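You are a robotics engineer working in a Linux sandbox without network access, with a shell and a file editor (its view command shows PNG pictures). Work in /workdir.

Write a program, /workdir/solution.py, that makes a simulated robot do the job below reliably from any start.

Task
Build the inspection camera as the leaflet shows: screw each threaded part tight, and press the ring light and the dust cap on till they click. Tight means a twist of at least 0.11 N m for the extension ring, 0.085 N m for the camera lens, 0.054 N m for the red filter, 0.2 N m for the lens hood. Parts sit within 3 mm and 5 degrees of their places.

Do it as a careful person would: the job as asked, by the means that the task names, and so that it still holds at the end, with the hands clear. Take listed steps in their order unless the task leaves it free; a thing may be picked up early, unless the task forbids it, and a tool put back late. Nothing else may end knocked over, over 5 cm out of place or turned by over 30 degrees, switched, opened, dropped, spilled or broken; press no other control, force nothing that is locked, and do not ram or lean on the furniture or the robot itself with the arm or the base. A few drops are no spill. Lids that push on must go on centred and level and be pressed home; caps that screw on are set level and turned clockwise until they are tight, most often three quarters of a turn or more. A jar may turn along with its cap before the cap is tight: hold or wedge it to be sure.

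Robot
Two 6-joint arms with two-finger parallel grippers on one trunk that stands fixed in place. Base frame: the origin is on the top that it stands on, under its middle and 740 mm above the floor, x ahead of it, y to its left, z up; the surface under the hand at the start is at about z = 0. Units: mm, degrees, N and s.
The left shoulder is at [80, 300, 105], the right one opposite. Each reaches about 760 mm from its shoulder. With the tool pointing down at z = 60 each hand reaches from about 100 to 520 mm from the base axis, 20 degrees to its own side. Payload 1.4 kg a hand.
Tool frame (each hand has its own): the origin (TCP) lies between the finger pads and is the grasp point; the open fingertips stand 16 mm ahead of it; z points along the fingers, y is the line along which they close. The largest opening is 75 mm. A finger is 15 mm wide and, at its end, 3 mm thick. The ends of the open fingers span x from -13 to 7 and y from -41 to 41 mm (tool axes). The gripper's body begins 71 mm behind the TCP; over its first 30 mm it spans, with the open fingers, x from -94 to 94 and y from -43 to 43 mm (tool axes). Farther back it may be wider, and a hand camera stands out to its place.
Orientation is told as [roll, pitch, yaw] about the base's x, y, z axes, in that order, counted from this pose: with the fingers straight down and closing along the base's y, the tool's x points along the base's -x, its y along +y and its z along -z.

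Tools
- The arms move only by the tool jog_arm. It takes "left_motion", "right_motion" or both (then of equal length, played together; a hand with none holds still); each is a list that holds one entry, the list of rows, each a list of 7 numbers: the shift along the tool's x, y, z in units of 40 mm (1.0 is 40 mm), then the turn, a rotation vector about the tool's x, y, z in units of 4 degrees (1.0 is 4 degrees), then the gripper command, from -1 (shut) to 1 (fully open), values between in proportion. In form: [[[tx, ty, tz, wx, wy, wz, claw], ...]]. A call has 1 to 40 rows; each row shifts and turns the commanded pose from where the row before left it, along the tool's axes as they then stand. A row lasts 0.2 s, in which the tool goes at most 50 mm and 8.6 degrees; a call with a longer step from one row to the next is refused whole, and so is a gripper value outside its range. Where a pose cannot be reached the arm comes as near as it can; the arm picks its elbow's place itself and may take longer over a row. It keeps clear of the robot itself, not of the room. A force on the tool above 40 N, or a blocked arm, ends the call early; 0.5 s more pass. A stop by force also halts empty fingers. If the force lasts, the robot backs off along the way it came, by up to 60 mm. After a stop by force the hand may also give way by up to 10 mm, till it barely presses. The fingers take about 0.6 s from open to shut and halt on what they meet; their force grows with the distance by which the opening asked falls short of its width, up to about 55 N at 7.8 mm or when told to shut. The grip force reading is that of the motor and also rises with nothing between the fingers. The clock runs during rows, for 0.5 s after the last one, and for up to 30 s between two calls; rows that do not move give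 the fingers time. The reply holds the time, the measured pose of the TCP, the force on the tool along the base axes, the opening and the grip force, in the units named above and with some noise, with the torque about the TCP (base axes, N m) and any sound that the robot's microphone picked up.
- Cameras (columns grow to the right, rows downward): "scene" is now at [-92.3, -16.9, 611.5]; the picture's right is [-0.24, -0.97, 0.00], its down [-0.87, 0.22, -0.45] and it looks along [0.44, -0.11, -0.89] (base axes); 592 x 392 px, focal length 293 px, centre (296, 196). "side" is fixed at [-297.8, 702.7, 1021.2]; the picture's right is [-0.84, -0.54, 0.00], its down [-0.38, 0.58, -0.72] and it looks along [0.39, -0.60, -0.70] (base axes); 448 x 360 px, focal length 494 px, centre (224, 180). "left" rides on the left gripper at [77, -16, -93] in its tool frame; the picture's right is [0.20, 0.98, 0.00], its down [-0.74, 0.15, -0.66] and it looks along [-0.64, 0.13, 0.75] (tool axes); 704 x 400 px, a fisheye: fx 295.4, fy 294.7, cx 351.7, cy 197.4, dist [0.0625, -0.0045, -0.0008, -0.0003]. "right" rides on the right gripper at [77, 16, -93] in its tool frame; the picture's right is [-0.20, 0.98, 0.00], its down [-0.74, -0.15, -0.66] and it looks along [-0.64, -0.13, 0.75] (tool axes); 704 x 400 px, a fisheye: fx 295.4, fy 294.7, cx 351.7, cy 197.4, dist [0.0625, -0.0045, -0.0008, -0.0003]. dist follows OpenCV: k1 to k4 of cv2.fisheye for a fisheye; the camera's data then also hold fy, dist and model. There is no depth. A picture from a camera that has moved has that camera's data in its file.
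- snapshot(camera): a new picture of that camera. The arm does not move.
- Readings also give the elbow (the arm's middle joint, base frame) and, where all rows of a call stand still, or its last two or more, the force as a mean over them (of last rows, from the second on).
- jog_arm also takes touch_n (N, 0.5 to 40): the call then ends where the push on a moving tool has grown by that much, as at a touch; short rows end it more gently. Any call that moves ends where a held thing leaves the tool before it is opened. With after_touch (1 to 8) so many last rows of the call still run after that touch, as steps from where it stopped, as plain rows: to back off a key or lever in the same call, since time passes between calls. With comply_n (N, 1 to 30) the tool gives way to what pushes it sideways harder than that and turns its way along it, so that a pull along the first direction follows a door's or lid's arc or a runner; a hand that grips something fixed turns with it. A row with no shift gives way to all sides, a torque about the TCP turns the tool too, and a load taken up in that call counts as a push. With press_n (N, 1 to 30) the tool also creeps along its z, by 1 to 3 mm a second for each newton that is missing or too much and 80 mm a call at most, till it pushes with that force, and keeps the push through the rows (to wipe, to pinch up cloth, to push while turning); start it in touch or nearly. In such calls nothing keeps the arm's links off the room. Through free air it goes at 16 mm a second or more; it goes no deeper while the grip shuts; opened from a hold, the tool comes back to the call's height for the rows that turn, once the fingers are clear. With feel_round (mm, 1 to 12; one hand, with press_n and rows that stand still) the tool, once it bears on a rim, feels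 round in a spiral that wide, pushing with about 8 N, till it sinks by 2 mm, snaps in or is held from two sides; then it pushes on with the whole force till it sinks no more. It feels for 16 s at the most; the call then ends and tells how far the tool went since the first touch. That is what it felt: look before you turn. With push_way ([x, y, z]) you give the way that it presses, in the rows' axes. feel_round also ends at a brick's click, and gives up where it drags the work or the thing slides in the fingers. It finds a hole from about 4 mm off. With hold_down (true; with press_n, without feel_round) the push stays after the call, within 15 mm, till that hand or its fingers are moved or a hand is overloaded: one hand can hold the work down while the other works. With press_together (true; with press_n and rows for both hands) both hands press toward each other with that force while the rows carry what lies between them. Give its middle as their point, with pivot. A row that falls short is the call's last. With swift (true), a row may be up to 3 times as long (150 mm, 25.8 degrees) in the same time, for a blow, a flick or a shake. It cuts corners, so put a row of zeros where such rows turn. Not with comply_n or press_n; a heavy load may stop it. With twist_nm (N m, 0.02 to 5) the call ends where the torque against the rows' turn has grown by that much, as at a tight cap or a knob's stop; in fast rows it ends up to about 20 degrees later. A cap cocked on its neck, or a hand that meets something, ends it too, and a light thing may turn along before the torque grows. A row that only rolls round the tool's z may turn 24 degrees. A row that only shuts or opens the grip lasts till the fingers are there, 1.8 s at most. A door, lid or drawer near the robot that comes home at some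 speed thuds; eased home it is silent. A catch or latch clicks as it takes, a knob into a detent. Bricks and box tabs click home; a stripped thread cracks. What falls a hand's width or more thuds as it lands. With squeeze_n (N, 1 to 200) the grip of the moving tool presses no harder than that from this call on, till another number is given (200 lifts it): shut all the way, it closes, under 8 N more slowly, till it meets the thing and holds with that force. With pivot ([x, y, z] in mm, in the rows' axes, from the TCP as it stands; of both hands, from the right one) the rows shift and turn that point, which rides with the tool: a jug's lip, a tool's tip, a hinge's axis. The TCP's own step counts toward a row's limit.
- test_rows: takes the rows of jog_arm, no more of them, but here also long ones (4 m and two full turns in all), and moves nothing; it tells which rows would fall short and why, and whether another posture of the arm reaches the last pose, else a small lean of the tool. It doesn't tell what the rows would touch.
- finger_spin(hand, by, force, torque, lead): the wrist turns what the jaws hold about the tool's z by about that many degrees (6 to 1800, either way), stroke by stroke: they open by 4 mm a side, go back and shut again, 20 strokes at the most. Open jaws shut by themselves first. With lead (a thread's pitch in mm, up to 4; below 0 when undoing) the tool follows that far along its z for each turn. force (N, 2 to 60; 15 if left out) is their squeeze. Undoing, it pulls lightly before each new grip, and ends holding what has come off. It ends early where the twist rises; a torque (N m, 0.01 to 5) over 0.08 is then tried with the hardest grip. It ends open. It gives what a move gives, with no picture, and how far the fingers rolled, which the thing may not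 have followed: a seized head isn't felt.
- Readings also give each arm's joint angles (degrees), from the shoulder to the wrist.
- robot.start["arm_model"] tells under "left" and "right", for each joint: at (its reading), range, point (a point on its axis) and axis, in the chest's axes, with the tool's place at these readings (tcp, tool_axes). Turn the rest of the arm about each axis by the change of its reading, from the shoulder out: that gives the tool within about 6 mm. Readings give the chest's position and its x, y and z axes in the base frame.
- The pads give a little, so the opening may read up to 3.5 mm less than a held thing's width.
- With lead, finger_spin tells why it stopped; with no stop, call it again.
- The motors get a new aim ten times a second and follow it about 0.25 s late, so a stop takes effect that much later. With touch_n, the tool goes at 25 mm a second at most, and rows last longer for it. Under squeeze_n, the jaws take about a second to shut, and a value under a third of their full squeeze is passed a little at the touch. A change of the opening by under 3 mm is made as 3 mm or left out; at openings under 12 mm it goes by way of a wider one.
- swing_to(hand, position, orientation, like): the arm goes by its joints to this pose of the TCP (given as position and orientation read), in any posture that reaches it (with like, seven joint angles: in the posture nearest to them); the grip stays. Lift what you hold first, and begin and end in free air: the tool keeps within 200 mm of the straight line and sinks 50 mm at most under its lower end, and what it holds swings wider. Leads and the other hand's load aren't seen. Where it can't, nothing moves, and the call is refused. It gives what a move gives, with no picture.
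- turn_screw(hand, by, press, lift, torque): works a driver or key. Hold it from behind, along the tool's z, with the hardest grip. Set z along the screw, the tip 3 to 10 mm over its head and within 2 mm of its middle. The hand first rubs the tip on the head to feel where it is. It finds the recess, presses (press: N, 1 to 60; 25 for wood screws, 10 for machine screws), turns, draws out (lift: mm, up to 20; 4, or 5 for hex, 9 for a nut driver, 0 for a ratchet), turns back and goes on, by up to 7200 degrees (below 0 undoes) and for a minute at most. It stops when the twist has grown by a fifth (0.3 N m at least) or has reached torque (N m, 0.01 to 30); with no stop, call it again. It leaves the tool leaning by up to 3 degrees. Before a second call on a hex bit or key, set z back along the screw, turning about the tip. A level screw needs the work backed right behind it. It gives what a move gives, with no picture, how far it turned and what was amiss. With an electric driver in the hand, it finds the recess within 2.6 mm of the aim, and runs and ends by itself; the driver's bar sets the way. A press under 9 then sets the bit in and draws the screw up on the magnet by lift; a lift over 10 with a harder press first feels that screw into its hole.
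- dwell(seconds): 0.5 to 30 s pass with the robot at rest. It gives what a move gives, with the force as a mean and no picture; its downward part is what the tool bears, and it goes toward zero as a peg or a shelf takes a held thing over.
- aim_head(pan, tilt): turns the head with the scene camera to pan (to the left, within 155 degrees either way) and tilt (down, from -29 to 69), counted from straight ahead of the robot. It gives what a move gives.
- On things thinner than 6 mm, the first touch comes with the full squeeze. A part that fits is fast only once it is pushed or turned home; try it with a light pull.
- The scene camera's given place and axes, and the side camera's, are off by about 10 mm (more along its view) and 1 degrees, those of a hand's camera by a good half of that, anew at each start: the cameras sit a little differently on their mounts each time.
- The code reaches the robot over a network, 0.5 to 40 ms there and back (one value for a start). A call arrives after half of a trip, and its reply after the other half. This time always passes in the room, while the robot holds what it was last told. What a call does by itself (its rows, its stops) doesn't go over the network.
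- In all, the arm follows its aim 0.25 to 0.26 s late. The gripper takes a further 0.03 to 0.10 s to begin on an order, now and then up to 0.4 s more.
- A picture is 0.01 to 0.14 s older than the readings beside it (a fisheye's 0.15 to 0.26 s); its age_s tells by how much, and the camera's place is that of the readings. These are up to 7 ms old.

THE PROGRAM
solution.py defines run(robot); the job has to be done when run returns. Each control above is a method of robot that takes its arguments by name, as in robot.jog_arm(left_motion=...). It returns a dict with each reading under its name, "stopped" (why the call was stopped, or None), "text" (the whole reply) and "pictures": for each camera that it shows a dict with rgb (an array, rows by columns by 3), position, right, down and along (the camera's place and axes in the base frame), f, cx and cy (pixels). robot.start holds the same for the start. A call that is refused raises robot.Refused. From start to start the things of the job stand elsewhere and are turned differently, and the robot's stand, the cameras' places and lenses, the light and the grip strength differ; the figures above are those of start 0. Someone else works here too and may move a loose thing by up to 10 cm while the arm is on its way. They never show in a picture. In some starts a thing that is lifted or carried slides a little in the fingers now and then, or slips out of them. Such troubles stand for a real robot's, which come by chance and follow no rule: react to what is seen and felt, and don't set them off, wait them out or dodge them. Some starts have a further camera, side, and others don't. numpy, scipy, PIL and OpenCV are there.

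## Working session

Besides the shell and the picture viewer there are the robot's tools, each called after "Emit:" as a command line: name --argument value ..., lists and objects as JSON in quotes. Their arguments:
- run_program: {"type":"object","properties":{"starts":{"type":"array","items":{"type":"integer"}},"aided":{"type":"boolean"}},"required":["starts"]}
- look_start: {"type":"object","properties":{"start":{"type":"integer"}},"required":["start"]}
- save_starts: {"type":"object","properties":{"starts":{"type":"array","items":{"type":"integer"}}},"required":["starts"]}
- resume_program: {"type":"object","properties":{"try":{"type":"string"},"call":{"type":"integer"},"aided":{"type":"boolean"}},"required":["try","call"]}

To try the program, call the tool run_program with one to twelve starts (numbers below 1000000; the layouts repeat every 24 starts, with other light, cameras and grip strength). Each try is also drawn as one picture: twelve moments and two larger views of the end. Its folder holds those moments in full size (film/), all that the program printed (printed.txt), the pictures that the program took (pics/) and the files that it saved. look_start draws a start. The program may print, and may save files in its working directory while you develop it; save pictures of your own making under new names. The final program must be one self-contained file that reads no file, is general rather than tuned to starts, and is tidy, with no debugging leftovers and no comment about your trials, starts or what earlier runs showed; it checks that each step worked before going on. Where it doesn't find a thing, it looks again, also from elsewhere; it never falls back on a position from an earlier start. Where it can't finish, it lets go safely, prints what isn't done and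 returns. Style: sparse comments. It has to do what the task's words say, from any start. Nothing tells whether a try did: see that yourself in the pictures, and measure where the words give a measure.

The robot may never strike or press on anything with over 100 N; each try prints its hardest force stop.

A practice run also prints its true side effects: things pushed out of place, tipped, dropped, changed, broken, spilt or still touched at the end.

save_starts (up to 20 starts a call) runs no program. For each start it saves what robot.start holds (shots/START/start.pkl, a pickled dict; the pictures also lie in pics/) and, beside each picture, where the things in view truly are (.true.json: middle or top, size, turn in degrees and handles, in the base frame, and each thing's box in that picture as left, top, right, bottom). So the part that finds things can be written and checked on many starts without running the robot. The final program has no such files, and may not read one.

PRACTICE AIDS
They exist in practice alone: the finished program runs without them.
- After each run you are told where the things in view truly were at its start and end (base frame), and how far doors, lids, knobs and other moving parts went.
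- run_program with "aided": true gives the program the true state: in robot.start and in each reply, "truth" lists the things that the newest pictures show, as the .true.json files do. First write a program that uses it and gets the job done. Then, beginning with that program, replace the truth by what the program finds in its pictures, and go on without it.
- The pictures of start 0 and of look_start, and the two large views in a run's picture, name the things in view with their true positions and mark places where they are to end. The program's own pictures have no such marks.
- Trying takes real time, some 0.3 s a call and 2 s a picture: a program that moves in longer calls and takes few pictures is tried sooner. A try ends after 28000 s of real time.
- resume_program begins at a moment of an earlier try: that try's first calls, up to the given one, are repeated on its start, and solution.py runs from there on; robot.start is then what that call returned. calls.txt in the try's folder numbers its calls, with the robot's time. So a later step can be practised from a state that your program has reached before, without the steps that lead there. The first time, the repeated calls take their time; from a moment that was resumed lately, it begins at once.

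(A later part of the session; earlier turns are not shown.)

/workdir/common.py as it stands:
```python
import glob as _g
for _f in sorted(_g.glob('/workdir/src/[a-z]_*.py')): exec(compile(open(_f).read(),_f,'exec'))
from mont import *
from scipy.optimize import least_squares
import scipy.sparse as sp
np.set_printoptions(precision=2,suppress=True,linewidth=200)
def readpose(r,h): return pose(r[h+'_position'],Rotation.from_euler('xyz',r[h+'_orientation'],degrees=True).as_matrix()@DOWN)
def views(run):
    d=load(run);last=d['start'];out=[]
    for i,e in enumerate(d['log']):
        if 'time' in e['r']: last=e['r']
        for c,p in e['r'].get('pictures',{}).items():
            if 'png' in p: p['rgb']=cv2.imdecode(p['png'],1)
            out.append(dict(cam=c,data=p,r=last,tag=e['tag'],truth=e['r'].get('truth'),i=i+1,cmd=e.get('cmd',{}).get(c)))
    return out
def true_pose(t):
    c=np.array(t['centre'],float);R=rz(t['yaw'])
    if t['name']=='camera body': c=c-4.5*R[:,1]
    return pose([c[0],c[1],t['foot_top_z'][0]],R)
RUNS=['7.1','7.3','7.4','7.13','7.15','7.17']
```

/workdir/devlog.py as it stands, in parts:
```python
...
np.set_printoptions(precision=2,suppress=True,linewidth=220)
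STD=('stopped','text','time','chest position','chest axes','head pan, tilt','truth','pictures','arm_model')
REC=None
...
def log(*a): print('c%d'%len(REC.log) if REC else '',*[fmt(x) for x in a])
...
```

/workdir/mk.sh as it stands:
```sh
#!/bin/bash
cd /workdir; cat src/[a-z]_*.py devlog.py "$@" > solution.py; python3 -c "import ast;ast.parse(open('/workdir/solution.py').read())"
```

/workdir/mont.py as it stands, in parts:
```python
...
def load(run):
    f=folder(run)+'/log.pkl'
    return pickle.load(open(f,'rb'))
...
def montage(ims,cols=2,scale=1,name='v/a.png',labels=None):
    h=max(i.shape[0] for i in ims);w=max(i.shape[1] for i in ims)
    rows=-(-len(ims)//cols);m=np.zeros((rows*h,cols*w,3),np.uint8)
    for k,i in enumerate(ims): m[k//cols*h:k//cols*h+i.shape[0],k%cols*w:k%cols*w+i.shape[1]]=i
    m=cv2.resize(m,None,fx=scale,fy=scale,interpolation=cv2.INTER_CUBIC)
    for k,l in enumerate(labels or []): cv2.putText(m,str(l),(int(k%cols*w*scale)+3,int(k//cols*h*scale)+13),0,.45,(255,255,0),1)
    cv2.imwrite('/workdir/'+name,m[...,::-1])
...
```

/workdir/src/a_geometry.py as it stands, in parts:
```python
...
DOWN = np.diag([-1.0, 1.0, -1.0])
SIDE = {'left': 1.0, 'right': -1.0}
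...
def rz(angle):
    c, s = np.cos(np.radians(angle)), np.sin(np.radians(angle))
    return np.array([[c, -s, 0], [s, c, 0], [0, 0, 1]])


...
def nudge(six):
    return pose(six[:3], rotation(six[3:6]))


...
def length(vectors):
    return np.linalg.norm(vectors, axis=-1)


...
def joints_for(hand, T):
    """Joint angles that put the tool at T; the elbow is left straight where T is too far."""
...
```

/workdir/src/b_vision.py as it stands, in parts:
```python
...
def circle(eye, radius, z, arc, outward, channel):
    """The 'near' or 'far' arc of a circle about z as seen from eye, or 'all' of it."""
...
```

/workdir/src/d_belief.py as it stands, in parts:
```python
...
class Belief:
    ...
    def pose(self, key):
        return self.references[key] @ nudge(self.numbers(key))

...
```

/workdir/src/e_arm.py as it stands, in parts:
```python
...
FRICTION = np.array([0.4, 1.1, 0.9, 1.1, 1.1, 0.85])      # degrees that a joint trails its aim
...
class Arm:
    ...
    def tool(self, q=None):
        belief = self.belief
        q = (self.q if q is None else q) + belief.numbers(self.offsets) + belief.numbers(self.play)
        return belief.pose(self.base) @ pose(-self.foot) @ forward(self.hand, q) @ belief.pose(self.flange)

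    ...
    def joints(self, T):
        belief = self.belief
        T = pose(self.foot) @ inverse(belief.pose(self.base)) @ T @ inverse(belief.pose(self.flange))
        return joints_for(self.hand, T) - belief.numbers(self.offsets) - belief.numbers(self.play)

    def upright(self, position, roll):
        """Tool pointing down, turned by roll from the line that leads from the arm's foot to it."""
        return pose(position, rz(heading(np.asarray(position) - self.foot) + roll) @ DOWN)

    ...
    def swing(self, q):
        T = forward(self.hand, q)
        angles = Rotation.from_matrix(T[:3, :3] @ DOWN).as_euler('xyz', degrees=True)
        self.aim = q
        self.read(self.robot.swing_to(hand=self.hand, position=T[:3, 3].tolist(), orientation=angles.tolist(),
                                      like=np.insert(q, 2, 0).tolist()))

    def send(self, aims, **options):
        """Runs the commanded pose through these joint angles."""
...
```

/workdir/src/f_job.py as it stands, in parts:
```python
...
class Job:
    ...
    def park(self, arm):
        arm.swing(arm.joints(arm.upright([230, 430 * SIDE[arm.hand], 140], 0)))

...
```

Emit:
run_program --starts '[1]' --aided true

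```text
start 1: the program ran to its end; ended at 277 s after 154 calls; force stops 0; side effects: cam ring is still touched; picture: runs/008_start1/film.png
truly, at the start (base frame, mm): camera body middle [252.0, 6.0, 24.0], turned -109.0 degrees; diffuser ring middle [368.0, -150.0, 6.0], turned 34.0 degrees; extension ring middle [173.0, 75.0, 8.0], turned -133.0 degrees; camera lens middle [377.0, -34.0, 19.0], turned 10.0 degrees; red filter middle [260.0, 250.0, 6.0], turned -70.0 degrees; ring light middle [256.0, 96.0, 29.0], turned -53.0 degrees; lens hood middle [256.0, -167.0, 11.0], turned -143.0 degrees; dust cap middle [388.0, 105.0, 10.0], turned -41.0 degrees; leaflet middle [564.0, -11.0, 133.0], turned -88.0 degrees
truly, at the end (base frame, mm): camera body middle [248.0, 9.0, 24.0], turned -119.0 degrees; diffuser ring middle [368.0, -150.0, 6.0], turned 34.0 degrees; extension ring middle [244.0, 11.0, 52.0], turned 62.0 degrees; camera lens middle [377.0, -34.0, 19.0], turned 10.0 degrees; red filter middle [260.0, 250.0, 6.0], turned -70.0 degrees; ring light middle [256.0, 96.0, 29.0], turned -53.0 degrees; lens hood middle [256.0, -167.0, 11.0], turned -143.0 degrees; dust cap middle [388.0, 105.0, 10.0], turned -41.0 degrees; leaflet middle [564.0, -11.0, 133.0], turned -88.0 degrees
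bout the tool's z of: [220.0, -20.0]
chest position: [0.1, 0.0, 105.1]
chest axes: [[1.0, 0.0, 0.0], [0.0, 1.0, 0.0], [0.0, 0.0, 1.0]]
head pan, tilt: [0.0, 62.0]
c138 rest [-0.04 0.11 66.68] roll 105.0 F [-1.01, 1.23, 2.31] Tz 0.04 op 30.10 d6 -0.91 ring [247 11 44] y70 t0 | body [246.96 10.97 0] y-116 t0
c139 rest [-0.04 0.11 66.68] roll 105.0 F [-0.91, 1.08, 2.51] Tz 0.01 op 30.10 d6 -0.91 ring [247 11 44] y70 t0 | body [246.96 10.97 0] y-116 t0
c140 step [-0.04 0.21 66.68] roll 104.9 F [-0.68, 0.93, 1.83] Tz 0.06 op 30.10 d6 -0.80 ring [247 11 44] y70 t0 | body [246.96 10.97 0] y-116 t0
c141 step [-0.06 0.30 66.59] roll 104.2 F [-0.77, 0.71, 0.86] Tz 0.01 op 30.10 d6 -0.18 ring [247 11 44] y69 t0 | body [246.96 10.97 0] y-116 t0
c142 step [-0.13 0.44 66.59] roll 103.6 F [-0.62, 0.51, 1.07] Tz 0.05 op 30.10 d6 0.34 ring [247 11 44] y69 t0 | body [246.96 10.97 0] y-116 t0
c143 step [-0.14 0.43 66.59] roll 103.2 F [-0.72, 0.81, 1.27] Tz 0.04 op 30.10 d6 0.85 ring [247 11 44] y68 t0 | body [246.96 10.97 0] y-116 t0
c144 step [-0.25 0.51 66.61] roll 102.7 F [-0.91, 0.68, 1.36] Tz 0.05 op 30.10 d6 1.36 ring [246 11 44] y68 t0 | body [245.96 10.97 0] y-116 t0
c145 step [-0.52 0.52 66.60] roll 102.2 F [-1.07, 0.64, 1.95] Tz 0.08 op 30.10 d6 1.88 ring [246 11 44] y67 t0 | body [245.96 10.97 0] y-116 t0
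c146 step [-1.02 0.51 66.90] roll 101.7 F [-1.12, 0.44, 1.85] Tz 0.05 op 30.10 d6 2.42 ring [246 11 44] y66 t0 | body [245.99 11.04 0] y-117 t0
c147 step [-1.12 0.51 66.91] roll 101.6 F [-1.61, 0.9, 1.56] Tz 0.07 op 30.10 d6 2.51 ring [246 11 44] y66 t0 | body [245.99 11.04 0] y-117 t0
c148 step [-1.42 0.59 67.02] roll 101.1 F [-0.89, 0.57, 1.21] Tz 0.04 op 29.90 d6 3.00 ring [245 11 44] y66 t0 | body [244.99 11.04 0] y-117 t0
c149 step [-1.61 0.50 66.90] roll 100.7 F [-1.24, 0.68, 1.33] Tz 0.07 op 29.90 d6 3.51 ring [245 12 44] y65 t1 | body [245.03 11.11 0] y-118 t0
c150 step [-1.82 0.58 67.02] roll 100.2 F [-1.47, 0.63, 1.38] Tz 0.04 op 29.90 d6 4.01 ring [245 12 44] y64 t1 | body [245.03 11.11 0] y-118 t1
c151 step [-2.11 0.27 66.78] roll 99.8 F [-2.04, 0.93, 1.77] Tz 0.07 op 29.90 d6 4.45 ring [245 11 44] y64 t0 | body [245.03 11.11 0] y-118 t0
c152 step [-2.12 0.24 67.10] roll 99.1 F [-1.62, 0.47, 1.92] Tz 0.04 op 29.90 d6 5.17 ring [245 11 44] y63 t0 | body [245.03 11.11 0] y-118 t0
c153 step [-2.08 0.41 67.19] roll 98.4 F [-1.53, 0.75, 1.08] Tz 0.10 op 29.90 d6 5.85 ring [244 11 44] y62 t0 | body [244.06 11.18 0] y-119 t0
c154   ! snapshot  {'taken': ''}
```

```bash
cd /workdir && sed -i "s/'truth','pictures','arm_model')/'truth','pictures','arm_model','taken')/" devlog.py; grep -v "snapshot" runs/008_start1/printed.txt | head -75 | cut -c1-190
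```

```text
c6 fingers 0.89 [-1.04 3.17 -1.72 0.00 0.25 0.10]
c8 fingers 0.87 [-1.04 3.30 -1.70 0.06 0.24 0.13]
c10 True
c12 True
c14 True
c23 picked extension ring 29.90 [1.72 -1.05 1.58 -0.27 -0.20 63.46]
c32 over [0.20 -0.14 50.18] roll 105.4 F [-0.28, -0.46, -1.32] Tz 0.03 op 29.90 d6 -0.86 ring [247 7 50] y-22 t0 | body [247.75 7.47 0] y-109 t0
c41 over [-1.63 1.51 50.80] roll 104.4 F [-1.02, 1.86, -1.08] Tz -0.04 op 29.90 d6 0.82 ring [250 14 51] y-22 t1 | body [247.75 7.47 0] y-109 t0
c42 seen [1.80 6.48 51.14] roll 104.3 F [-1.02, 1.86, -1.08] Tz -0.04 op 29.90 d6 0.97 ring [250 14 51] y-22 t1 | body [247.75 7.47 0] y-109 t0
c51 down [0.34 -0.34 46.75] roll 105.0 F [-0.09, 0.22, 0.74] Tz 0.02 op 29.90 d6 -0.05 ring [248 8 47] y-23 t0 | body [247.75 7.47 0] y-109 t0
c52 press [-0.28 0.93 45.40] roll 104.9 F [0.06, 0.78, 5.74] Tz -0.01 op 29.90 d6 0.05 ring [248 8 46] y-23 t0 | body [247.75 8.47 0] y-109 t0
c53 turn [-0.34 1.89 45.04] roll 65.1 F [-1.39, 1.9, 6.5] Tz 0.08 op 29.90 d6 -1.04 ring [248 8 46] y-63 t0 | body [247.75 8.47 0] y-109 t0
c54 turn [0.23 2.66 44.93] roll 25.3 F [-1.06, 2.53, 7.08] Tz 0.05 op 29.90 d6 -1.07 ring [248 8 46] y-102 t0 | body [247.75 8.47 0] y-109 t0
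c55 turn [1.45 2.44 45.26] roll -14.4 F [1.06, -1.5, 9.76] Tz 0.04 op 29.90 d6 -1.26 ring [248 8 46] y-142 t0 | body [247.75 8.47 0] y-109 t0
c56 turn [2.09 1.77 44.86] roll -54.0 F [0.56, -1.5, 9.15] Tz 0.07 op 29.90 d6 -1.18 ring [248 8 46] y178 t0 | body [247.75 8.47 0] y-109 t0
c57 turn [2.55 0.85 44.63] roll -93.3 F [1.45, -1.08, 8.26] Tz 0.09 op 29.90 d6 -1.41 ring [248 8 46] y138 t0 | body [247.75 8.47 0] y-109 t0
c59 open [3.69 1.73 67.71] roll -93.4 F [-0.35, 1.06, -0.48] Tz 0.00 op 44.90 d6 -0.12 ring [248 8 46] y138 t0 | body [247.75 8.47 0] y-109 t0
c64 back [-0.06 -0.28 68.46] roll 105.1 F [0.12, -0.64, -0.85] Tz 0.01 op 44.90 d6 -1.01 ring [248 8 46] y138 t0 | body [247.75 8.47 0] y-109 t0
c65 shut [-0.57 0.61 68.90] roll 105.1 F [-0.21, 0.07, -0.54] Tz -0.01 op 30.30 d6 -0.95 ring [248 8 46] y138 t0 | body [247.75 8.47 0] y-109 t0
c66 turn [0.00 3.82 67.51] roll 64.9 F [-2.1, 2.48, 5.82] Tz 0.07 op 30.30 d6 -0.63 ring [248 10 46] y98 t0 | body [247.86 9.76 0] y-113 t0
c67 turn [1.10 4.33 67.24] roll 24.9 F [-1.29, 2.43, 6.69] Tz 0.04 op 30.40 d6 -1.05 ring [248 10 46] y58 t0 | body [247.86 9.76 0] y-113 t0
c68 turn [2.21 4.02 67.74] roll -14.8 F [0.61, -1.24, 9.28] Tz 0.06 op 30.40 d6 -1.22 ring [248 10 46] y18 t0 | body [247.86 9.76 0] y-113 t0
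c69 turn [2.63 3.35 67.46] roll -54.2 F [0.0, -1.68, 8.46] Tz 0.06 op 30.30 d6 -1.41 ring [248 10 46] y-21 t0 | body [248.86 9.76 0] y-113 t0
c70 turn [2.51 2.12 66.93] roll -93.8 F [-0.19, -1.22, 8.31] Tz 0.08 op 30.30 d6 -1.19 ring [248 10 46] y-61 t0 | body [248.86 9.76 0] y-113 t0
c72 open [4.15 3.89 67.87] roll -93.9 F [-0.41, 1.23, -0.92] Tz -0.01 op 45.20 d6 -0.09 ring [248 10 46] y-61 t0 | body [248.86 9.76 0] y-113 t0
c82 back [0.24 0.11 70.43] roll 105.1 F [0.74, -1.41, 0.15] Tz 0.00 op 45.20 d6 -0.95 ring [248 10 46] y-59 t0 | body [247.86 10.76 0] y-113 t0
c83 shut [0.52 -0.29 70.09] roll 105.1 F [1.57, -1.8, 1.21] Tz -0.03 op 29.80 d6 -0.82 ring [247 11 46] y-58 t0 | body [247.86 10.76 0] y-113 t0
c84 turn [0.35 0.41 68.88] roll 65.5 F [-0.39, 1.22, 5.43] Tz 0.03 op 29.80 d6 -1.12 ring [247 11 46] y-98 t0 | body [246.86 10.76 0] y-113 t0
c85 turn [1.03 0.70 68.61] roll 25.5 F [-0.61, 1.87, 5.95] Tz 0.04 op 29.80 d6 -0.85 ring [247 11 45] y-138 t0 | body [246.86 10.76 0] y-113 t0
c86 turn [1.62 0.00 68.57] roll -14.1 F [1.18, -0.94, 8.87] Tz 0.07 op 29.80 d6 -1.10 ring [247 10 45] y-177 t0 | body [246.86 10.76 0] y-113 t0
c87 turn [1.23 -1.05 68.53] roll -53.6 F [0.77, -1.04, 8.8] Tz 0.01 op 29.80 d6 -1.06 ring [247 10 45] y143 t0 | body [246.86 10.76 0] y-113 t0
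c88 turn [0.61 -1.68 68.30] roll -93.2 F [1.14, -1.43, 8.36] Tz 0.05 op 29.80 d6 -1.08 ring [247 10 45] y104 t0 | body [246.86 10.76 0] y-113 t0
c90 open [2.28 -0.52 69.19] roll -93.3 F [0.06, 0.39, -0.13] Tz -0.01 op 44.70 d6 -0.07 ring [247 10 45] y104 t0 | body [246.86 10.76 0] y-113 t0
c100 back [0.95 -0.85 70.37] roll 104.9 F [0.72, -1.57, -0.05] Tz 0.01 op 44.70 d6 -0.63 ring [247 10 45] y104 t0 | body [246.86 10.76 0] y-113 t0
c101 shut [0.65 -0.65 70.17] roll 104.9 F [1.15, -2.3, 0.34] Tz -0.03 op 30.30 d6 -0.59 ring [247 10 45] y104 t0 | body [247.86 10.76 0] y-113 t0
c102 turn [-0.12 1.24 69.10] roll 65.3 F [-1.48, 2.3, 5.39] Tz 0.03 op 30.30 d6 -1.05 ring [247 11 45] y64 t0 | body [246.89 10.83 0] y-114 t0
c103 turn [0.73 1.30 68.76] roll 25.7 F [-0.9, 1.38, 6.07] Tz 0.01 op 30.30 d6 -1.26 ring [247 11 45] y25 t0 | body [246.89 10.83 0] y-114 t0
c104 turn [1.44 0.58 69.18] roll -14.0 F [1.86, -2.03, 8.81] Tz 0.03 op 30.30 d6 -1.12 ring [247 11 45] y-15 t0 | body [246.89 10.83 0] y-114 t0
c105 turn [1.65 0.08 69.35] roll -53.8 F [1.19, -1.37, 8.53] Tz 0.04 op 30.30 d6 -1.07 ring [247 11 45] y-55 t0 | body [246.89 10.83 0] y-114 t0
c106 turn [0.94 -0.63 68.61] roll -93.3 F [1.68, -1.48, 8.13] Tz 0.07 op 30.30 d6 -1.16 ring [247 11 45] y-95 t0 | body [246.89 10.83 0] y-114 t0
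c108 open [2.00 0.02 69.62] roll -93.4 F [0.24, 0.43, 0.13] Tz 0.02 op 45.20 d6 -0.06 ring [247 11 45] y-95 t0 | body [246.89 10.83 0] y-114 t0
c118 back [0.85 -0.78 69.64] roll 105.1 F [-0.17, 0.08, -0.89] Tz -0.06 op 45.20 d6 0.66 ring [247 11 45] y-95 t0 | body [246.89 10.83 0] y-114 t0
c119 shut [0.74 -0.78 70.02] roll 105.2 F [0.11, -0.27, -0.25] Tz -0.01 op 29.90 d6 0.64 ring [247 11 45] y-94 t0 | body [246.89 10.83 0] y-114 t0
c120 turn [-0.50 1.42 68.14] roll 65.7 F [-1.26, 1.23, 5.62] Tz 0.08 op 29.90 d6 -1.09 ring [246 12 45] y-133 t0 | body [246.92 11.90 0] y-115 t0
c121 turn [0.05 1.40 67.94] roll 26.0 F [-0.67, 2.19, 5.59] Tz 0.09 op 29.90 d6 -1.24 ring [246 12 45] y-172 t0 | body [246.92 11.90 0] y-115 t0
c122 turn [0.95 1.60 68.21] roll -13.5 F [1.7, -1.64, 8.82] Tz 0.04 op 29.90 d6 -1.28 ring [246 12 44] y148 t0 | body [246.92 11.90 0] y-115 t0
c123 turn [0.95 0.51 68.09] roll -53.2 F [0.88, -1.43, 8.23] Tz 0.03 op 29.90 d6 -1.12 ring [247 12 44] y109 t0 | body [246.92 11.90 0] y-115 t0
c124 turn [0.65 -0.40 67.50] roll -92.5 F [1.36, -0.67, 8.44] Tz 0.07 op 29.90 d6 -1.55 ring [246 12 44] y70 t0 | body [246.96 11.97 0] y-116 t0
c126 open [2.15 0.31 68.64] roll -92.7 F [0.18, 0.61, -0.31] Tz -0.03 op 44.90 d6 -0.01 ring [246 11 44] y70 t0 | body [246.96 11.97 0] y-116 t0
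c136 back [0.04 -0.01 66.69] roll 105.0 F [-0.14, -0.46, 0.55] Tz 0.04 op 44.90 d6 -0.97 ring [246 11 44] y70 t0 | body [246.96 11.97 0] y-116 t0
c137 shut [-0.06 0.09 66.70] roll 105.0 F [-0.66, 0.76, 1.72] Tz 0.06 op 30.10 d6 -0.96 ring [247 11 44] y70 t0 | body [246.96 10.97 0] y-116 t0
time: 253.4
left_position: [239.3, 1.2, 68.2]
left_orientation: [-2.1, 2.7, 44.8]
left_ft_force: [-0.5, 1.4, 2.0]
left_mean force: [-0.66, 0.76, 1.72]
left_ft_torque: [-0.05, -0.12, 0.06]
left_opening: 30.1
left_gripper_force: 36.2
left_joint angles: [50.7, 14.1, 0.0, 102.2, 61.3, 87.5, 95.5]
left_elbow: [113.2, 235.1, 361.0]
right_position: [228.7, -428.2, 138.7]
right_orientation: [-0.1, 0.8, -37.3]
right_ft_force: [1.0, 0.1, 0.7]
right_mean force: [0.01, -0.31, 0.05]
right_ft_torque: [0.02, -0.01, 0.02]
right_opening: 75.0
right_gripper_force: 0.1
right_joint angles: [-37.2, -2.8, 0.0, 104.4, 79.2, 90.1, 0.1]
right_elbow: [65.9, -304.0, 368.9]
left joints allow a turn about the tool's z of: [220.0, -20.0]
chest position: [0.1, 0.0, 105.1]
chest axes: [[1.0, 0.0, 0.0], [0.0, 1.0, 0.0], [0.0, 0.0, 1.0]]
head pan, tilt: [0.0, 62.0]
c138 rest [-0.04 0.11 66.68] roll 105.0 F [-1.01, 1.23, 2.31] Tz 0.04 op 30.10 d6 -0.91 ring [247 11 44] y70 t0 | body [246.96 10.97 0] y-116 t0
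```

```bash
cd /workdir && cat > fv.py <<'EOF'
# python3 fv.py RUN calls [cols] [scale] [crop]
from mont import *
d=load(sys.argv[1]);sel=eval(sys.argv[2]);cols=int(sys.argv[3]) if len(sys.argv)>3 else 3;z=float(sys.argv[4]) if len(sys.argv)>4 else 2
crop=eval('np.s_['+(sys.argv[5] if len(sys.argv)>5 else '100:320,240:460')+']')
ims=[];lb=[]
for c in sel:
    e=d['log'][c-1] if c<=len(d['log']) else {'call':''}
    if e['call']!='snapshot': continue
    p=list(e['r']['pictures'].values())[0];im=cv2.imdecode(p['png'],1)[crop]
    im=cv2.resize((255*(im/255.)**.75).astype(np.uint8),None,fx=z,fy=z,interpolation=cv2.INTER_CUBIC);s=str(c)
    for f in e.get('fits',[]):
        for u in f['uv'][::2]: cv2.circle(im,tuple(np.rint((u-[crop[1].start or 0,crop[0].start or 0]+.5)*z-.5).astype(int).tolist()),1,(255,0,255) if f['taken'] else (255,60,0),-1)
    s+=' '.join(' %s %.2f/%d/%.0f%s'%(f['name'].split()[-1][:4],f['support'],f['count'],f['surprise'],'' if f['taken'] else 'X') for f in e.get('fits',[])[:2])
    ims.append(np.ascontiguousarray(im[::-1,::-1]));lb.append(s)
montage(ims,cols,labels=lb);print(len(ims))
EOF
python3 fv.py 8 "list(range(19,43))+[61,74]" 3 2
```

```text
8
```

View /workdir/v/a.png

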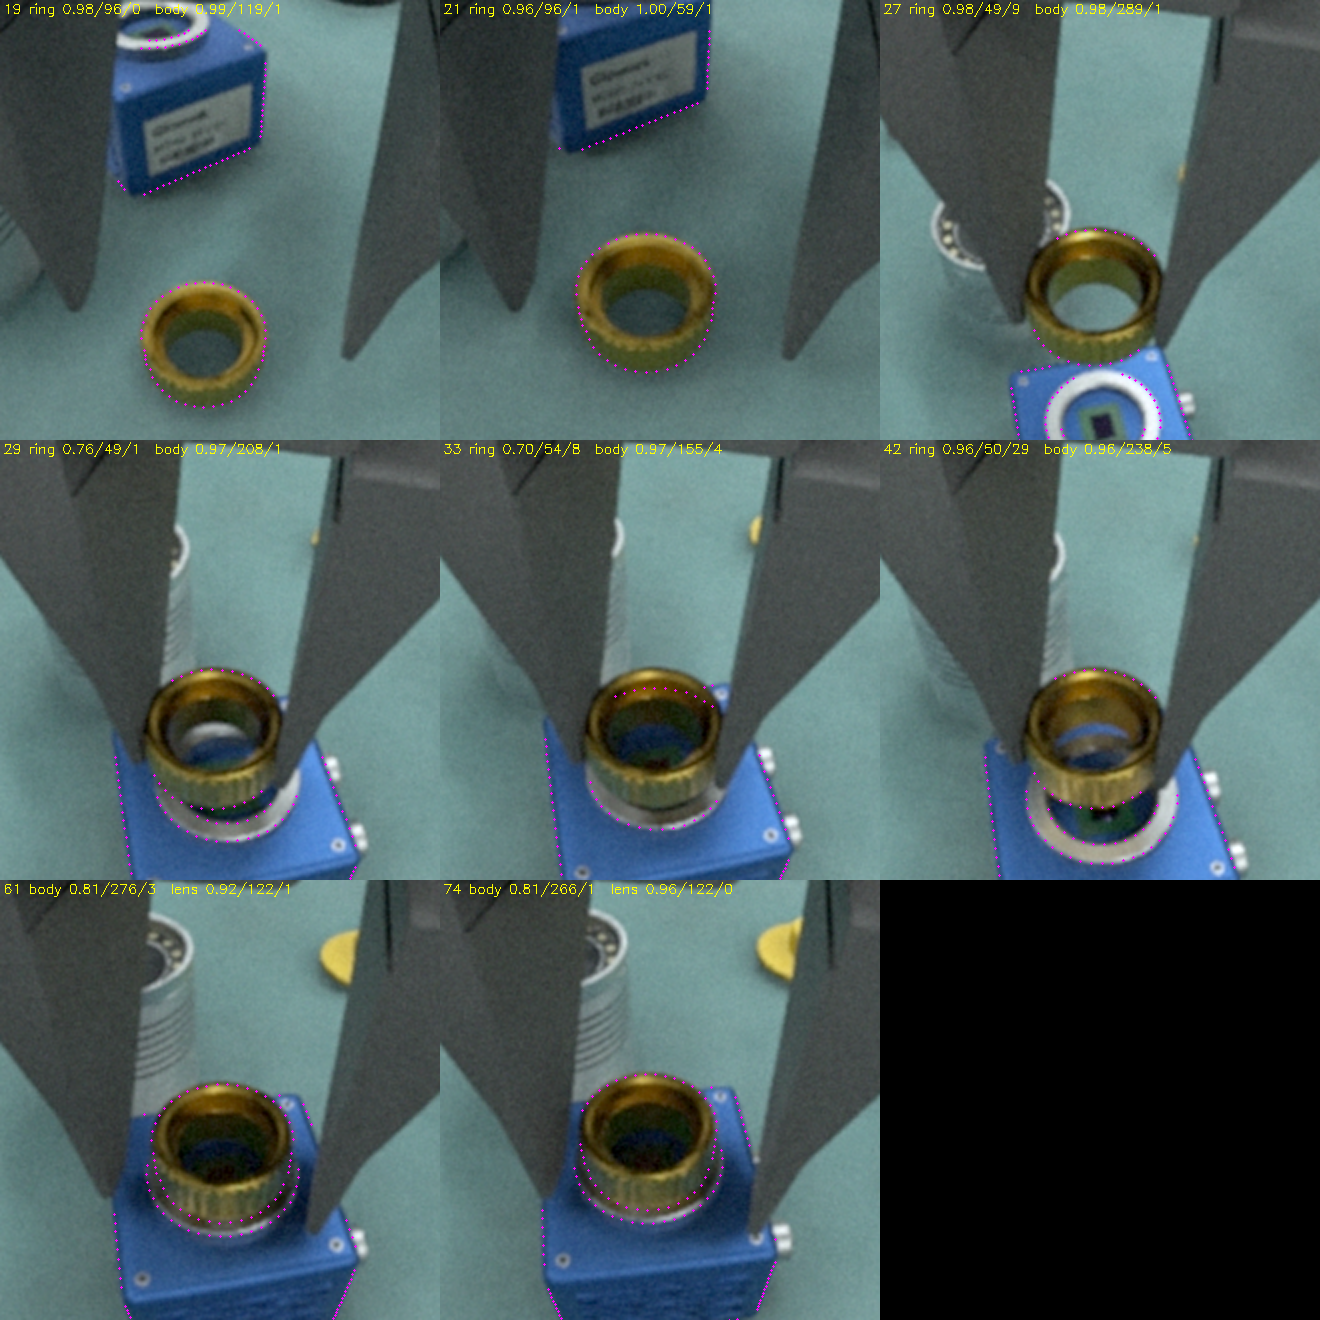

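```bash
cd /workdir && cat > jl.py <<'EOF'
from common import *
def joint_log(run):
    d=load(run);aim={};out=[];q={}
    for i,e in enumerate(d['log']):
        a=e['args'];r=e['r']
        if e['call']=='swing_to' and r:
            h=a['hand'];aim[h]=pose(a['position'],Rotation.from_euler('xyz',a['orientation'],degrees=True).as_matrix()@DOWN);q[h]=joints_for(h,readpose(r,h))
        if e['call']=='jog_arm' and r:
            for h in SIDE:
                if h+'_motion' in a:
                    A=[joints_for(h,aim[h])]
                    for row in a[h+'_motion'][0]: aim[h]=aim[h]@nudge(np.array(row[:6])*[40,40,40,4,4,4]);A.append(joints_for(h,aim[h]))
                    q1=joints_for(h,readpose(r,h));out.append(dict(c=i+1,h=h,A=np.array(A),q0=q[h],q1=q1,r=r,args=a));q[h]=q1
    return out
if __name__=='__main__':
    for o in joint_log(sys.argv[1]):
        if o['c'] in eval(sys.argv[2]): print(o['c'],len(o['A'])-1,'ask',o['A'][-1]-o['q0'],'moved',o['q1']-o['q0'],'left',o['A'][-1]-o['q1'],o['r'][o['h']+'_position'][2])
EOF
python3 jl.py 8 "list(range(18,41))+list(range(73,83))+list(range(127,137))"
```

```text
18 7 ask [  1.51   4.04  15.84 -19.45   1.12  -1.41] moved [  1.36   2.82  15.47 -18.67   0.08  -0.44] left [ 0.15  1.21  0.37 -0.78  1.04 -0.98] 42.4
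20 7 ask [-0.68  2.96  3.3  -5.33  1.3  -0.56] moved [-0.4   1.88  2.63 -4.21  0.21  0.  ] left [-0.28  1.08  0.67 -1.12  1.09 -0.56] 22.9
22 4 ask [-0.69  1.08  1.05 -1.71  1.09 -0.88] moved [-0.2   0.22  0.1  -0.42 -0.   -0.  ] left [-0.48  0.86  0.96 -1.29  1.09 -0.87] 21.4
23 2 ask [-0.48  0.86  0.96 -1.29  1.09 -0.87] moved [-0.11 -0.04  0.4  -0.27  0.2  -0.11] left [-0.37  0.9   0.55 -1.02  0.89 -0.76] 20.0
24 8 ask [ -0.22  -6.1  -19.18  24.08  -0.62  -0.55] moved [ -0.07  -4.81 -18.27  23.08  -0.21  -0.17] left [-0.15 -1.29 -0.91  0.99 -0.42 -0.38] 121.0
25 4 ask [-0.34 -1.45 -1.32  1.5  -1.15 -0.61] moved [-0.14 -0.04 -0.37  0.52 -0.1  -0.04] left [-0.2  -1.41 -0.95  0.98 -1.06 -0.57] 122.9
26 22 ask [-13.66  10.35 -11.91   2.42  -0.59  98.3 ] moved [-13.27   9.44 -10.88   1.44   0.02  97.31] left [-0.39  0.92 -1.03  0.98 -0.61  0.99] 125.8
28 8 ask [  0.19   2.25   9.98 -11.39  -1.53   1.41] moved [  0.08   1.19   9.67 -10.52  -0.43   0.38] left [ 0.1   1.07  0.31 -0.87 -1.1   1.03] 77.2
30 4 ask [ 0.1   1.31  1.27 -2.06 -1.1   1.29] moved [ 0.04  0.37  0.48 -0.95  0.01  0.05] left [ 0.06  0.94  0.79 -1.12 -1.11  1.24] 73.1
31 4 ask [-0.49 -1.33 -1.   -1.12 -1.11  1.33] moved [-0.13 -0.18 -0.04  0.   -0.07  0.28] left [-0.35 -1.15 -0.96 -1.12 -1.04  1.05] 74.4
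32 4 ask [-0.35 -1.32 -1.02 -1.12 -1.04 -1.04] moved [ 0.01 -0.05 -0.03 -0.12  0.01 -0.18] left [-0.36 -1.28 -0.99 -1.   -1.06 -0.86] 74.8
34 4 ask [-1.36 -1.8   1.44 -1.14  1.26 -1.9 ] moved [-0.98 -0.3   0.74  0.03  0.23 -1.01] left [-0.38 -1.51  0.7  -1.17  1.03 -0.88] 72.9
35 4 ask [-0.38 -1.83 -1.08 -1.24  1.21 -0.88] moved [-0.12 -0.18 -0.2   0.1   0.12 -0.21] left [-0.26 -1.65 -0.88 -1.34  1.09 -0.67] 74.7
36 4 ask [-0.26 -1.65 -0.88 -1.57 -1.35 -0.67] moved [-0.11 -0.19 -0.01 -0.22 -0.27 -0.08] left [-0.15 -1.46 -0.88 -1.35 -1.08 -0.59] 76.1
37 4 ask [-0.15 -1.46 -0.88 -1.35 -1.48 -0.59] moved [ 0.07  0.03 -0.08  0.05  0.    0.07] left [-0.22 -1.49 -0.8  -1.4  -1.49 -0.66] 76.3
38 4 ask [-0.22 -1.49 -0.8   1.19 -1.75 -0.66] moved [-0.   -0.09  0.1   0.36 -0.43 -0.01] left [-0.22 -1.39 -0.89  0.83 -1.32 -0.66] 76.7
39 4 ask [-0.22 -1.39 -0.89 -1.37  1.26 -0.66] moved [ 0.01  0.02 -0.08 -0.22  0.32  0.01] left [-0.22 -1.41 -0.82 -1.16  0.94 -0.67] 76.7
40 4 ask [ 0.58  1.2  -0.82 -1.3   1.46  1.03] moved [ 0.25  0.24 -0.06 -0.25  0.41  0.04] left [ 0.33  0.96 -0.76 -1.05  1.06  0.99] 75.3
73 29 ask [-14.04  -3.27   3.88  -2.7   -2.72 186.42] moved [-14.09  -1.45   2.38  -1.24  -3.4  185.43] left [ 0.05 -1.82  1.51 -1.47  0.68  0.99] 67.9
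75 4 ask [-1.22 -2.87  1.97  1.73  2.68 -2.78] moved [-0.92 -1.46  0.72  0.92  1.43 -1.77] left [-0.31 -1.41  1.25  0.81  1.25 -1.01] 71.4
76 4 ask [-0.57  1.35 -0.97 -1.29  1.39 -1.28] moved [-0.24  0.21 -0.43 -0.35  0.25 -0.22] left [-0.33  1.14 -0.54 -0.93  1.14 -1.06] 72.0
77 4 ask [ 0.47  1.29  1.22  1.17 -1.2  -1.12] moved [ 0.37  0.11  0.02  0.34 -0.45 -0.14] left [ 0.1   1.18  1.2   0.83 -0.75 -0.98] 71.6
78 4 ask [-0.49  1.18  1.5  -1.27  1.25  0.93] moved [-0.29  0.2   0.42 -0.09  0.36  0.18] left [-0.2   0.99  1.08 -1.18  0.89  0.75] 68.3
79 4 ask [ 0.49 -1.25 -0.98 -1.29  0.89  0.75] moved [ 0.39 -0.14 -0.12 -0.05  0.14  0.3 ] left [ 0.11 -1.11 -0.86 -1.25  0.75  0.46] 69.5
80 4 ask [ 0.11 -1.11 -0.86 -1.31  1.23  0.46] moved [-0.09  0.05 -0.15  0.01  0.01 -0.09] left [ 0.2  -1.16 -0.71 -1.32  1.23  0.55] 69.9
81 4 ask [ 0.2  -1.16 -0.71  1.2  -1.16  0.55] moved [ 0.04 -0.08 -0.5   0.84 -0.33  0.04] left [ 0.16 -1.08 -0.21  0.36 -0.83  0.51] 72.7
82 4 ask [-0.49 -1.17  1.55 -1.99 -0.83 -1.07] moved [-0.23 -0.02  0.08 -0.25  0.02 -0.12] left [-0.26 -1.15  1.48 -1.74 -0.84 -0.95] 72.5
127 29 ask [-15.48  -2.79   3.24  -0.52  -5.37 184.96] moved [-15.49  -1.29   1.94   0.99  -4.14 183.88] left [ 0.   -1.5   1.3  -1.52 -1.23  1.08] 69.7
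129 4 ask [ 0.52 -1.71 -0.94 -1.87  3.05 -2.51] moved [ 0.32 -0.4  -0.1  -0.29  1.97 -1.47] left [ 0.19 -1.31 -0.84 -1.58  1.08 -1.04] 70.6
130 4 ask [ 0.19 -1.31 -0.84 -1.71  1.53 -1.04] moved [ 0.01  0.02 -0.29 -0.18  0.44 -0.09] left [ 0.18 -1.32 -0.55 -1.53  1.09 -0.95] 71.5
131 4 ask [-0.55 -1.32  1.21 -1.53 -1.36 -1.17] moved [-0.27 -0.13  0.35 -0.35 -0.4  -0.15] left [-0.28 -1.19  0.86 -1.19 -0.96 -1.02] 71.1
132 4 ask [-0.28 -1.19  0.86  1.48 -0.96 -1.02] moved [ 0.03  0.01 -0.01  0.8  -0.08 -0.  ] left [-0.31 -1.2   0.88  0.67 -0.89 -1.02] 71.0
133 4 ask [-0.31 -1.2   0.88 -1.41  1.28 -1.02] moved [-0.04  0.01 -0.05 -0.13  0.32 -0.04] left [-0.27 -1.21  0.93 -1.28  0.96 -0.98] 70.9
134 4 ask [-0.27 -1.21  0.93 -1.48  0.96 -0.98] moved [-0.05 -0.01  0.01  0.   -0.   -0.05] left [-0.22 -1.21  0.92 -1.48  0.96 -0.93] 70.9
135 4 ask [-0.22 -1.21  0.92 -1.68 -1.2  -0.93] moved [ 0.07 -0.12  0.07 -0.08 -0.19  0.08] left [-0.28 -1.09  0.85 -1.6  -1.01 -1.  ] 71.4
136 4 ask [-0.47  1.32  0.85 -1.82 -1.01 -1.06] moved [-0.1   0.17  0.56 -0.93 -0.08 -0.09] left [-0.36  1.15  0.29 -0.89 -0.93 -0.97] 68.2
```

```bash
cd /workdir && cat > e6.py <<'EOF'
def main(robot):
    job=Job(robot)
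    for a in job.arms: job.park(a)
    rng=np.random.default_rng(int(robot.start['left_position'][0]*10))
    out=[]
    for arm in job.arms:
        for az,r,z in((-10,250,100),(-35,340,110)):
            c=arm.foot+rz(az*SIDE[arm.hand])@[r,0,z]
            arm.swing(arm.joints(arm.upright(c,100)))
            for k in range(36):
                m=k%6
                T=arm.upright(c+rng.normal(0,1.3,3),100);qt=arm.joints(T);w=np.sign(qt-arm.q);F=FRICTION
                d=np.array([1,1,-1,1,1,1.])
                if m==0: aims=[qt+w*F]*4+[qt]
                if m==1: aims=[qt+d*(-1)**i*F*a for i,a in enumerate(np.linspace(1.9,.7,20))]+[qt]
                if m==2: aims=[qt+d*(-1)**i*F*a for i,a in enumerate(np.linspace(1.7,.8,12)) for _ in(0,1)]+[qt]
                if m==3: aims=[qt-d*F*1.9]*3+[qt+d*F]*4+[qt]
                if m==4: aims=[qt+d*(-1)**i*F*a for i,a in enumerate(np.linspace(2.6,.8,38))]+[qt]
                if m==5: aims=[qt-d*F*1.9]*3+[qt+d*F*a for a in np.linspace(.4,1,5)]+[qt+d*F]*2+[qt]
                arm.send(aims);out.append((m,arm.hand,r,arm.q-qt,arm.tool()[:3,3]-T[:3,3]))
        job.park(arm)
    for m in range(6):
        E=np.array([o[3] for o in out if o[0]==m]);P=np.array([o[4] for o in out if o[0]==m])
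        log(m,'mean',E.mean(0),'sd',E.std(0),'xy',np.percentile(length(P[:,:2]),[50,90]),'z',P[:,2].mean(),P[:,2].std())
EOF
./mk.sh e6.py
```

```text
(no output)
```

Emit:
run_program --starts '[1,4]' --aided true

```text
start 1: the program ran to its end; ended at 643 s after 176 calls; force stops 0; side effects: none; picture: runs/009_start1/film.png
truly, at the start (base frame, mm): camera body middle [252.0, 6.0, 24.0], turned -109.0 degrees; diffuser ring middle [368.0, -150.0, 6.0], turned 34.0 degrees; extension ring middle [173.0, 75.0, 8.0], turned -133.0 degrees; camera lens middle [377.0, -34.0, 19.0], turned 10.0 degrees; red filter middle [260.0, 250.0, 6.0], turned -70.0 degrees; ring light middle [256.0, 96.0, 29.0], turned -53.0 degrees; lens hood middle [256.0, -167.0, 11.0], turned -143.0 degrees; dust cap middle [388.0, 105.0, 10.0], turned -41.0 degrees; leaflet middle [564.0, -11.0, 133.0], turned -88.0 degrees
truly, at the end (base frame, mm): camera body middle [252.0, 6.0, 24.0], turned -109.0 degrees; diffuser ring middle [368.0, -150.0, 6.0], turned 34.0 degrees; extension ring middle [173.0, 75.0, 8.0], turned -133.0 degrees; camera lens middle [377.0, -34.0, 19.0], turned 10.0 degrees; red filter middle [260.0, 250.0, 6.0], turned -70.0 degrees; ring light middle [256.0, 96.0, 29.0], turned -53.0 degrees; lens hood middle [256.0, -167.0, 11.0], turned -143.0 degrees; dust cap middle [388.0, 105.0, 10.0], turned -41.0 degrees
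c176 0 mean [0.06 0.00 0.16 -0.07 -0.10 0.03] sd [0.13 0.24 0.23 0.17 0.09 0.17] xy [1.29 2.11] z -0.65 0.85
c176 1 mean [0.08 0.14 0.10 -0.01 0.00 0.05] sd [0.13 0.16 0.28 0.23 0.10 0.14] xy [1.26 1.85] z -1.00 1.05
c176 2 mean [0.07 0.12 0.15 0.00 -0.01 0.01] sd [0.10 0.14 0.19 0.11 0.07 0.15] xy [0.99 2.02] z -1.31 0.86
c176 3 mean [0.05 0.04 0.29 -0.20 0.03 -0.02] sd [0.14 0.26 0.27 0.17 0.19 0.18] xy [1.31 2.25] z -1.12 0.99
c176 4 mean [0.10 0.12 0.09 0.06 0.03 0.06] sd [0.11 0.14 0.20 0.13 0.06 0.13] xy [0.92 2.19] z -1.01 0.75
c176 5 mean [0.06 -0.05 0.26 -0.20 -0.02 0.00] sd [0.14 0.22 0.19 0.13 0.18 0.19] xy [1.27 1.83] z -0.60 0.87

start 4: the program ran to its end; ended at 643 s after 176 calls; force stops 0; side effects: none; picture: runs/009_start4/film.png
truly, at the start (base frame, mm): camera body middle [215.0, -95.0, 24.0], turned 80.0 degrees; diffuser ring middle [262.0, -1.0, 6.0], turned -7.0 degrees; extension ring middle [325.0, 170.0, 8.0], turned -143.0 degrees; camera lens middle [262.0, 180.0, 19.0], turned 125.0 degrees; red filter middle [118.0, 68.0, 6.0], turned 22.0 degrees; ring light middle [306.0, -96.0, 29.0], turned 104.0 degrees; lens hood middle [332.0, -243.0, 11.0], turned -31.0 degrees; dust cap middle [282.0, 93.0, 10.0], turned -15.0 degrees; leaflet middle [558.0, 42.0, 133.0], turned -94.0 degrees
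truly, at the end (base frame, mm): camera body middle [215.0, -95.0, 24.0], turned 80.0 degrees; diffuser ring middle [262.0, -1.0, 6.0], turned -7.0 degrees; extension ring middle [325.0, 170.0, 8.0], turned -143.0 degrees; camera lens middle [262.0, 180.0, 19.0], turned 125.0 degrees; red filter middle [118.0, 68.0, 6.0], turned 22.0 degrees; ring light middle [306.0, -96.0, 29.0], turned 104.0 degrees; lens hood middle [332.0, -243.0, 11.0], turned -31.0 degrees; dust cap middle [282.0, 93.0, 10.0], turned -15.0 degrees
c176 0 mean [-0.01 0.08 0.20 -0.09 -0.02 -0.06] sd [0.09 0.25 0.29 0.22 0.11 0.15] xy [0.96 1.57] z -1.23 1.19
c176 1 mean [0.01 0.19 0.14 0.02 0.07 0.01] sd [0.14 0.33 0.39 0.31 0.09 0.16] xy [1.32 3.25] z -1.48 1.27
c176 2 mean [0.03 0.18 0.14 0.02 0.04 -0.02] sd [0.11 0.20 0.25 0.12 0.09 0.18] xy [0.94 2.13] z -1.56 0.70
c176 3 mean [-0.04 0.08 0.29 -0.15 -0.04 -0.06] sd [0.09 0.25 0.27 0.15 0.11 0.18] xy [0.91 1.83] z -1.36 0.93
c176 4 mean [0.03 0.15 0.16 0.02 0.05 -0.11] sd [0.09 0.22 0.27 0.12 0.09 0.15] xy [0.88 2.73] z -1.53 1.05
c176 5 mean [-0.02 0.00 0.38 -0.25 -0.07 -0.08] sd [0.13 0.25 0.27 0.13 0.12 0.21] xy [1.03 2.07] z -1.44 0.81
```

```bash
cd /workdir && cat runs/009_*/printed.txt
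```

```text
c176 0 mean [0.06 0.00 0.16 -0.07 -0.10 0.03] sd [0.13 0.24 0.23 0.17 0.09 0.17] xy [1.29 2.11] z -0.65 0.85
c176 1 mean [0.08 0.14 0.10 -0.01 0.00 0.05] sd [0.13 0.16 0.28 0.23 0.10 0.14] xy [1.26 1.85] z -1.00 1.05
c176 2 mean [0.07 0.12 0.15 0.00 -0.01 0.01] sd [0.10 0.14 0.19 0.11 0.07 0.15] xy [0.99 2.02] z -1.31 0.86
c176 3 mean [0.05 0.04 0.29 -0.20 0.03 -0.02] sd [0.14 0.26 0.27 0.17 0.19 0.18] xy [1.31 2.25] z -1.12 0.99
c176 4 mean [0.10 0.12 0.09 0.06 0.03 0.06] sd [0.11 0.14 0.20 0.13 0.06 0.13] xy [0.92 2.19] z -1.01 0.75
c176 5 mean [0.06 -0.05 0.26 -0.20 -0.02 0.00] sd [0.14 0.22 0.19 0.13 0.18 0.19] xy [1.27 1.83] z -0.60 0.87
c176 0 mean [-0.01 0.08 0.20 -0.09 -0.02 -0.06] sd [0.09 0.25 0.29 0.22 0.11 0.15] xy [0.96 1.57] z -1.23 1.19
c176 1 mean [0.01 0.19 0.14 0.02 0.07 0.01] sd [0.14 0.33 0.39 0.31 0.09 0.16] xy [1.32 3.25] z -1.48 1.27
c176 2 mean [0.03 0.18 0.14 0.02 0.04 -0.02] sd [0.11 0.20 0.25 0.12 0.09 0.18] xy [0.94 2.13] z -1.56 0.70
c176 3 mean [-0.04 0.08 0.29 -0.15 -0.04 -0.06] sd [0.09 0.25 0.27 0.15 0.11 0.18] xy [0.91 1.83] z -1.36 0.93
c176 4 mean [0.03 0.15 0.16 0.02 0.05 -0.11] sd [0.09 0.22 0.27 0.12 0.09 0.15] xy [0.88 2.73] z -1.53 1.05
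c176 5 mean [-0.02 0.00 0.38 -0.25 -0.07 -0.08] sd [0.13 0.25 0.27 0.13 0.12 0.21] xy [1.03 2.07] z -1.44 0.81
```

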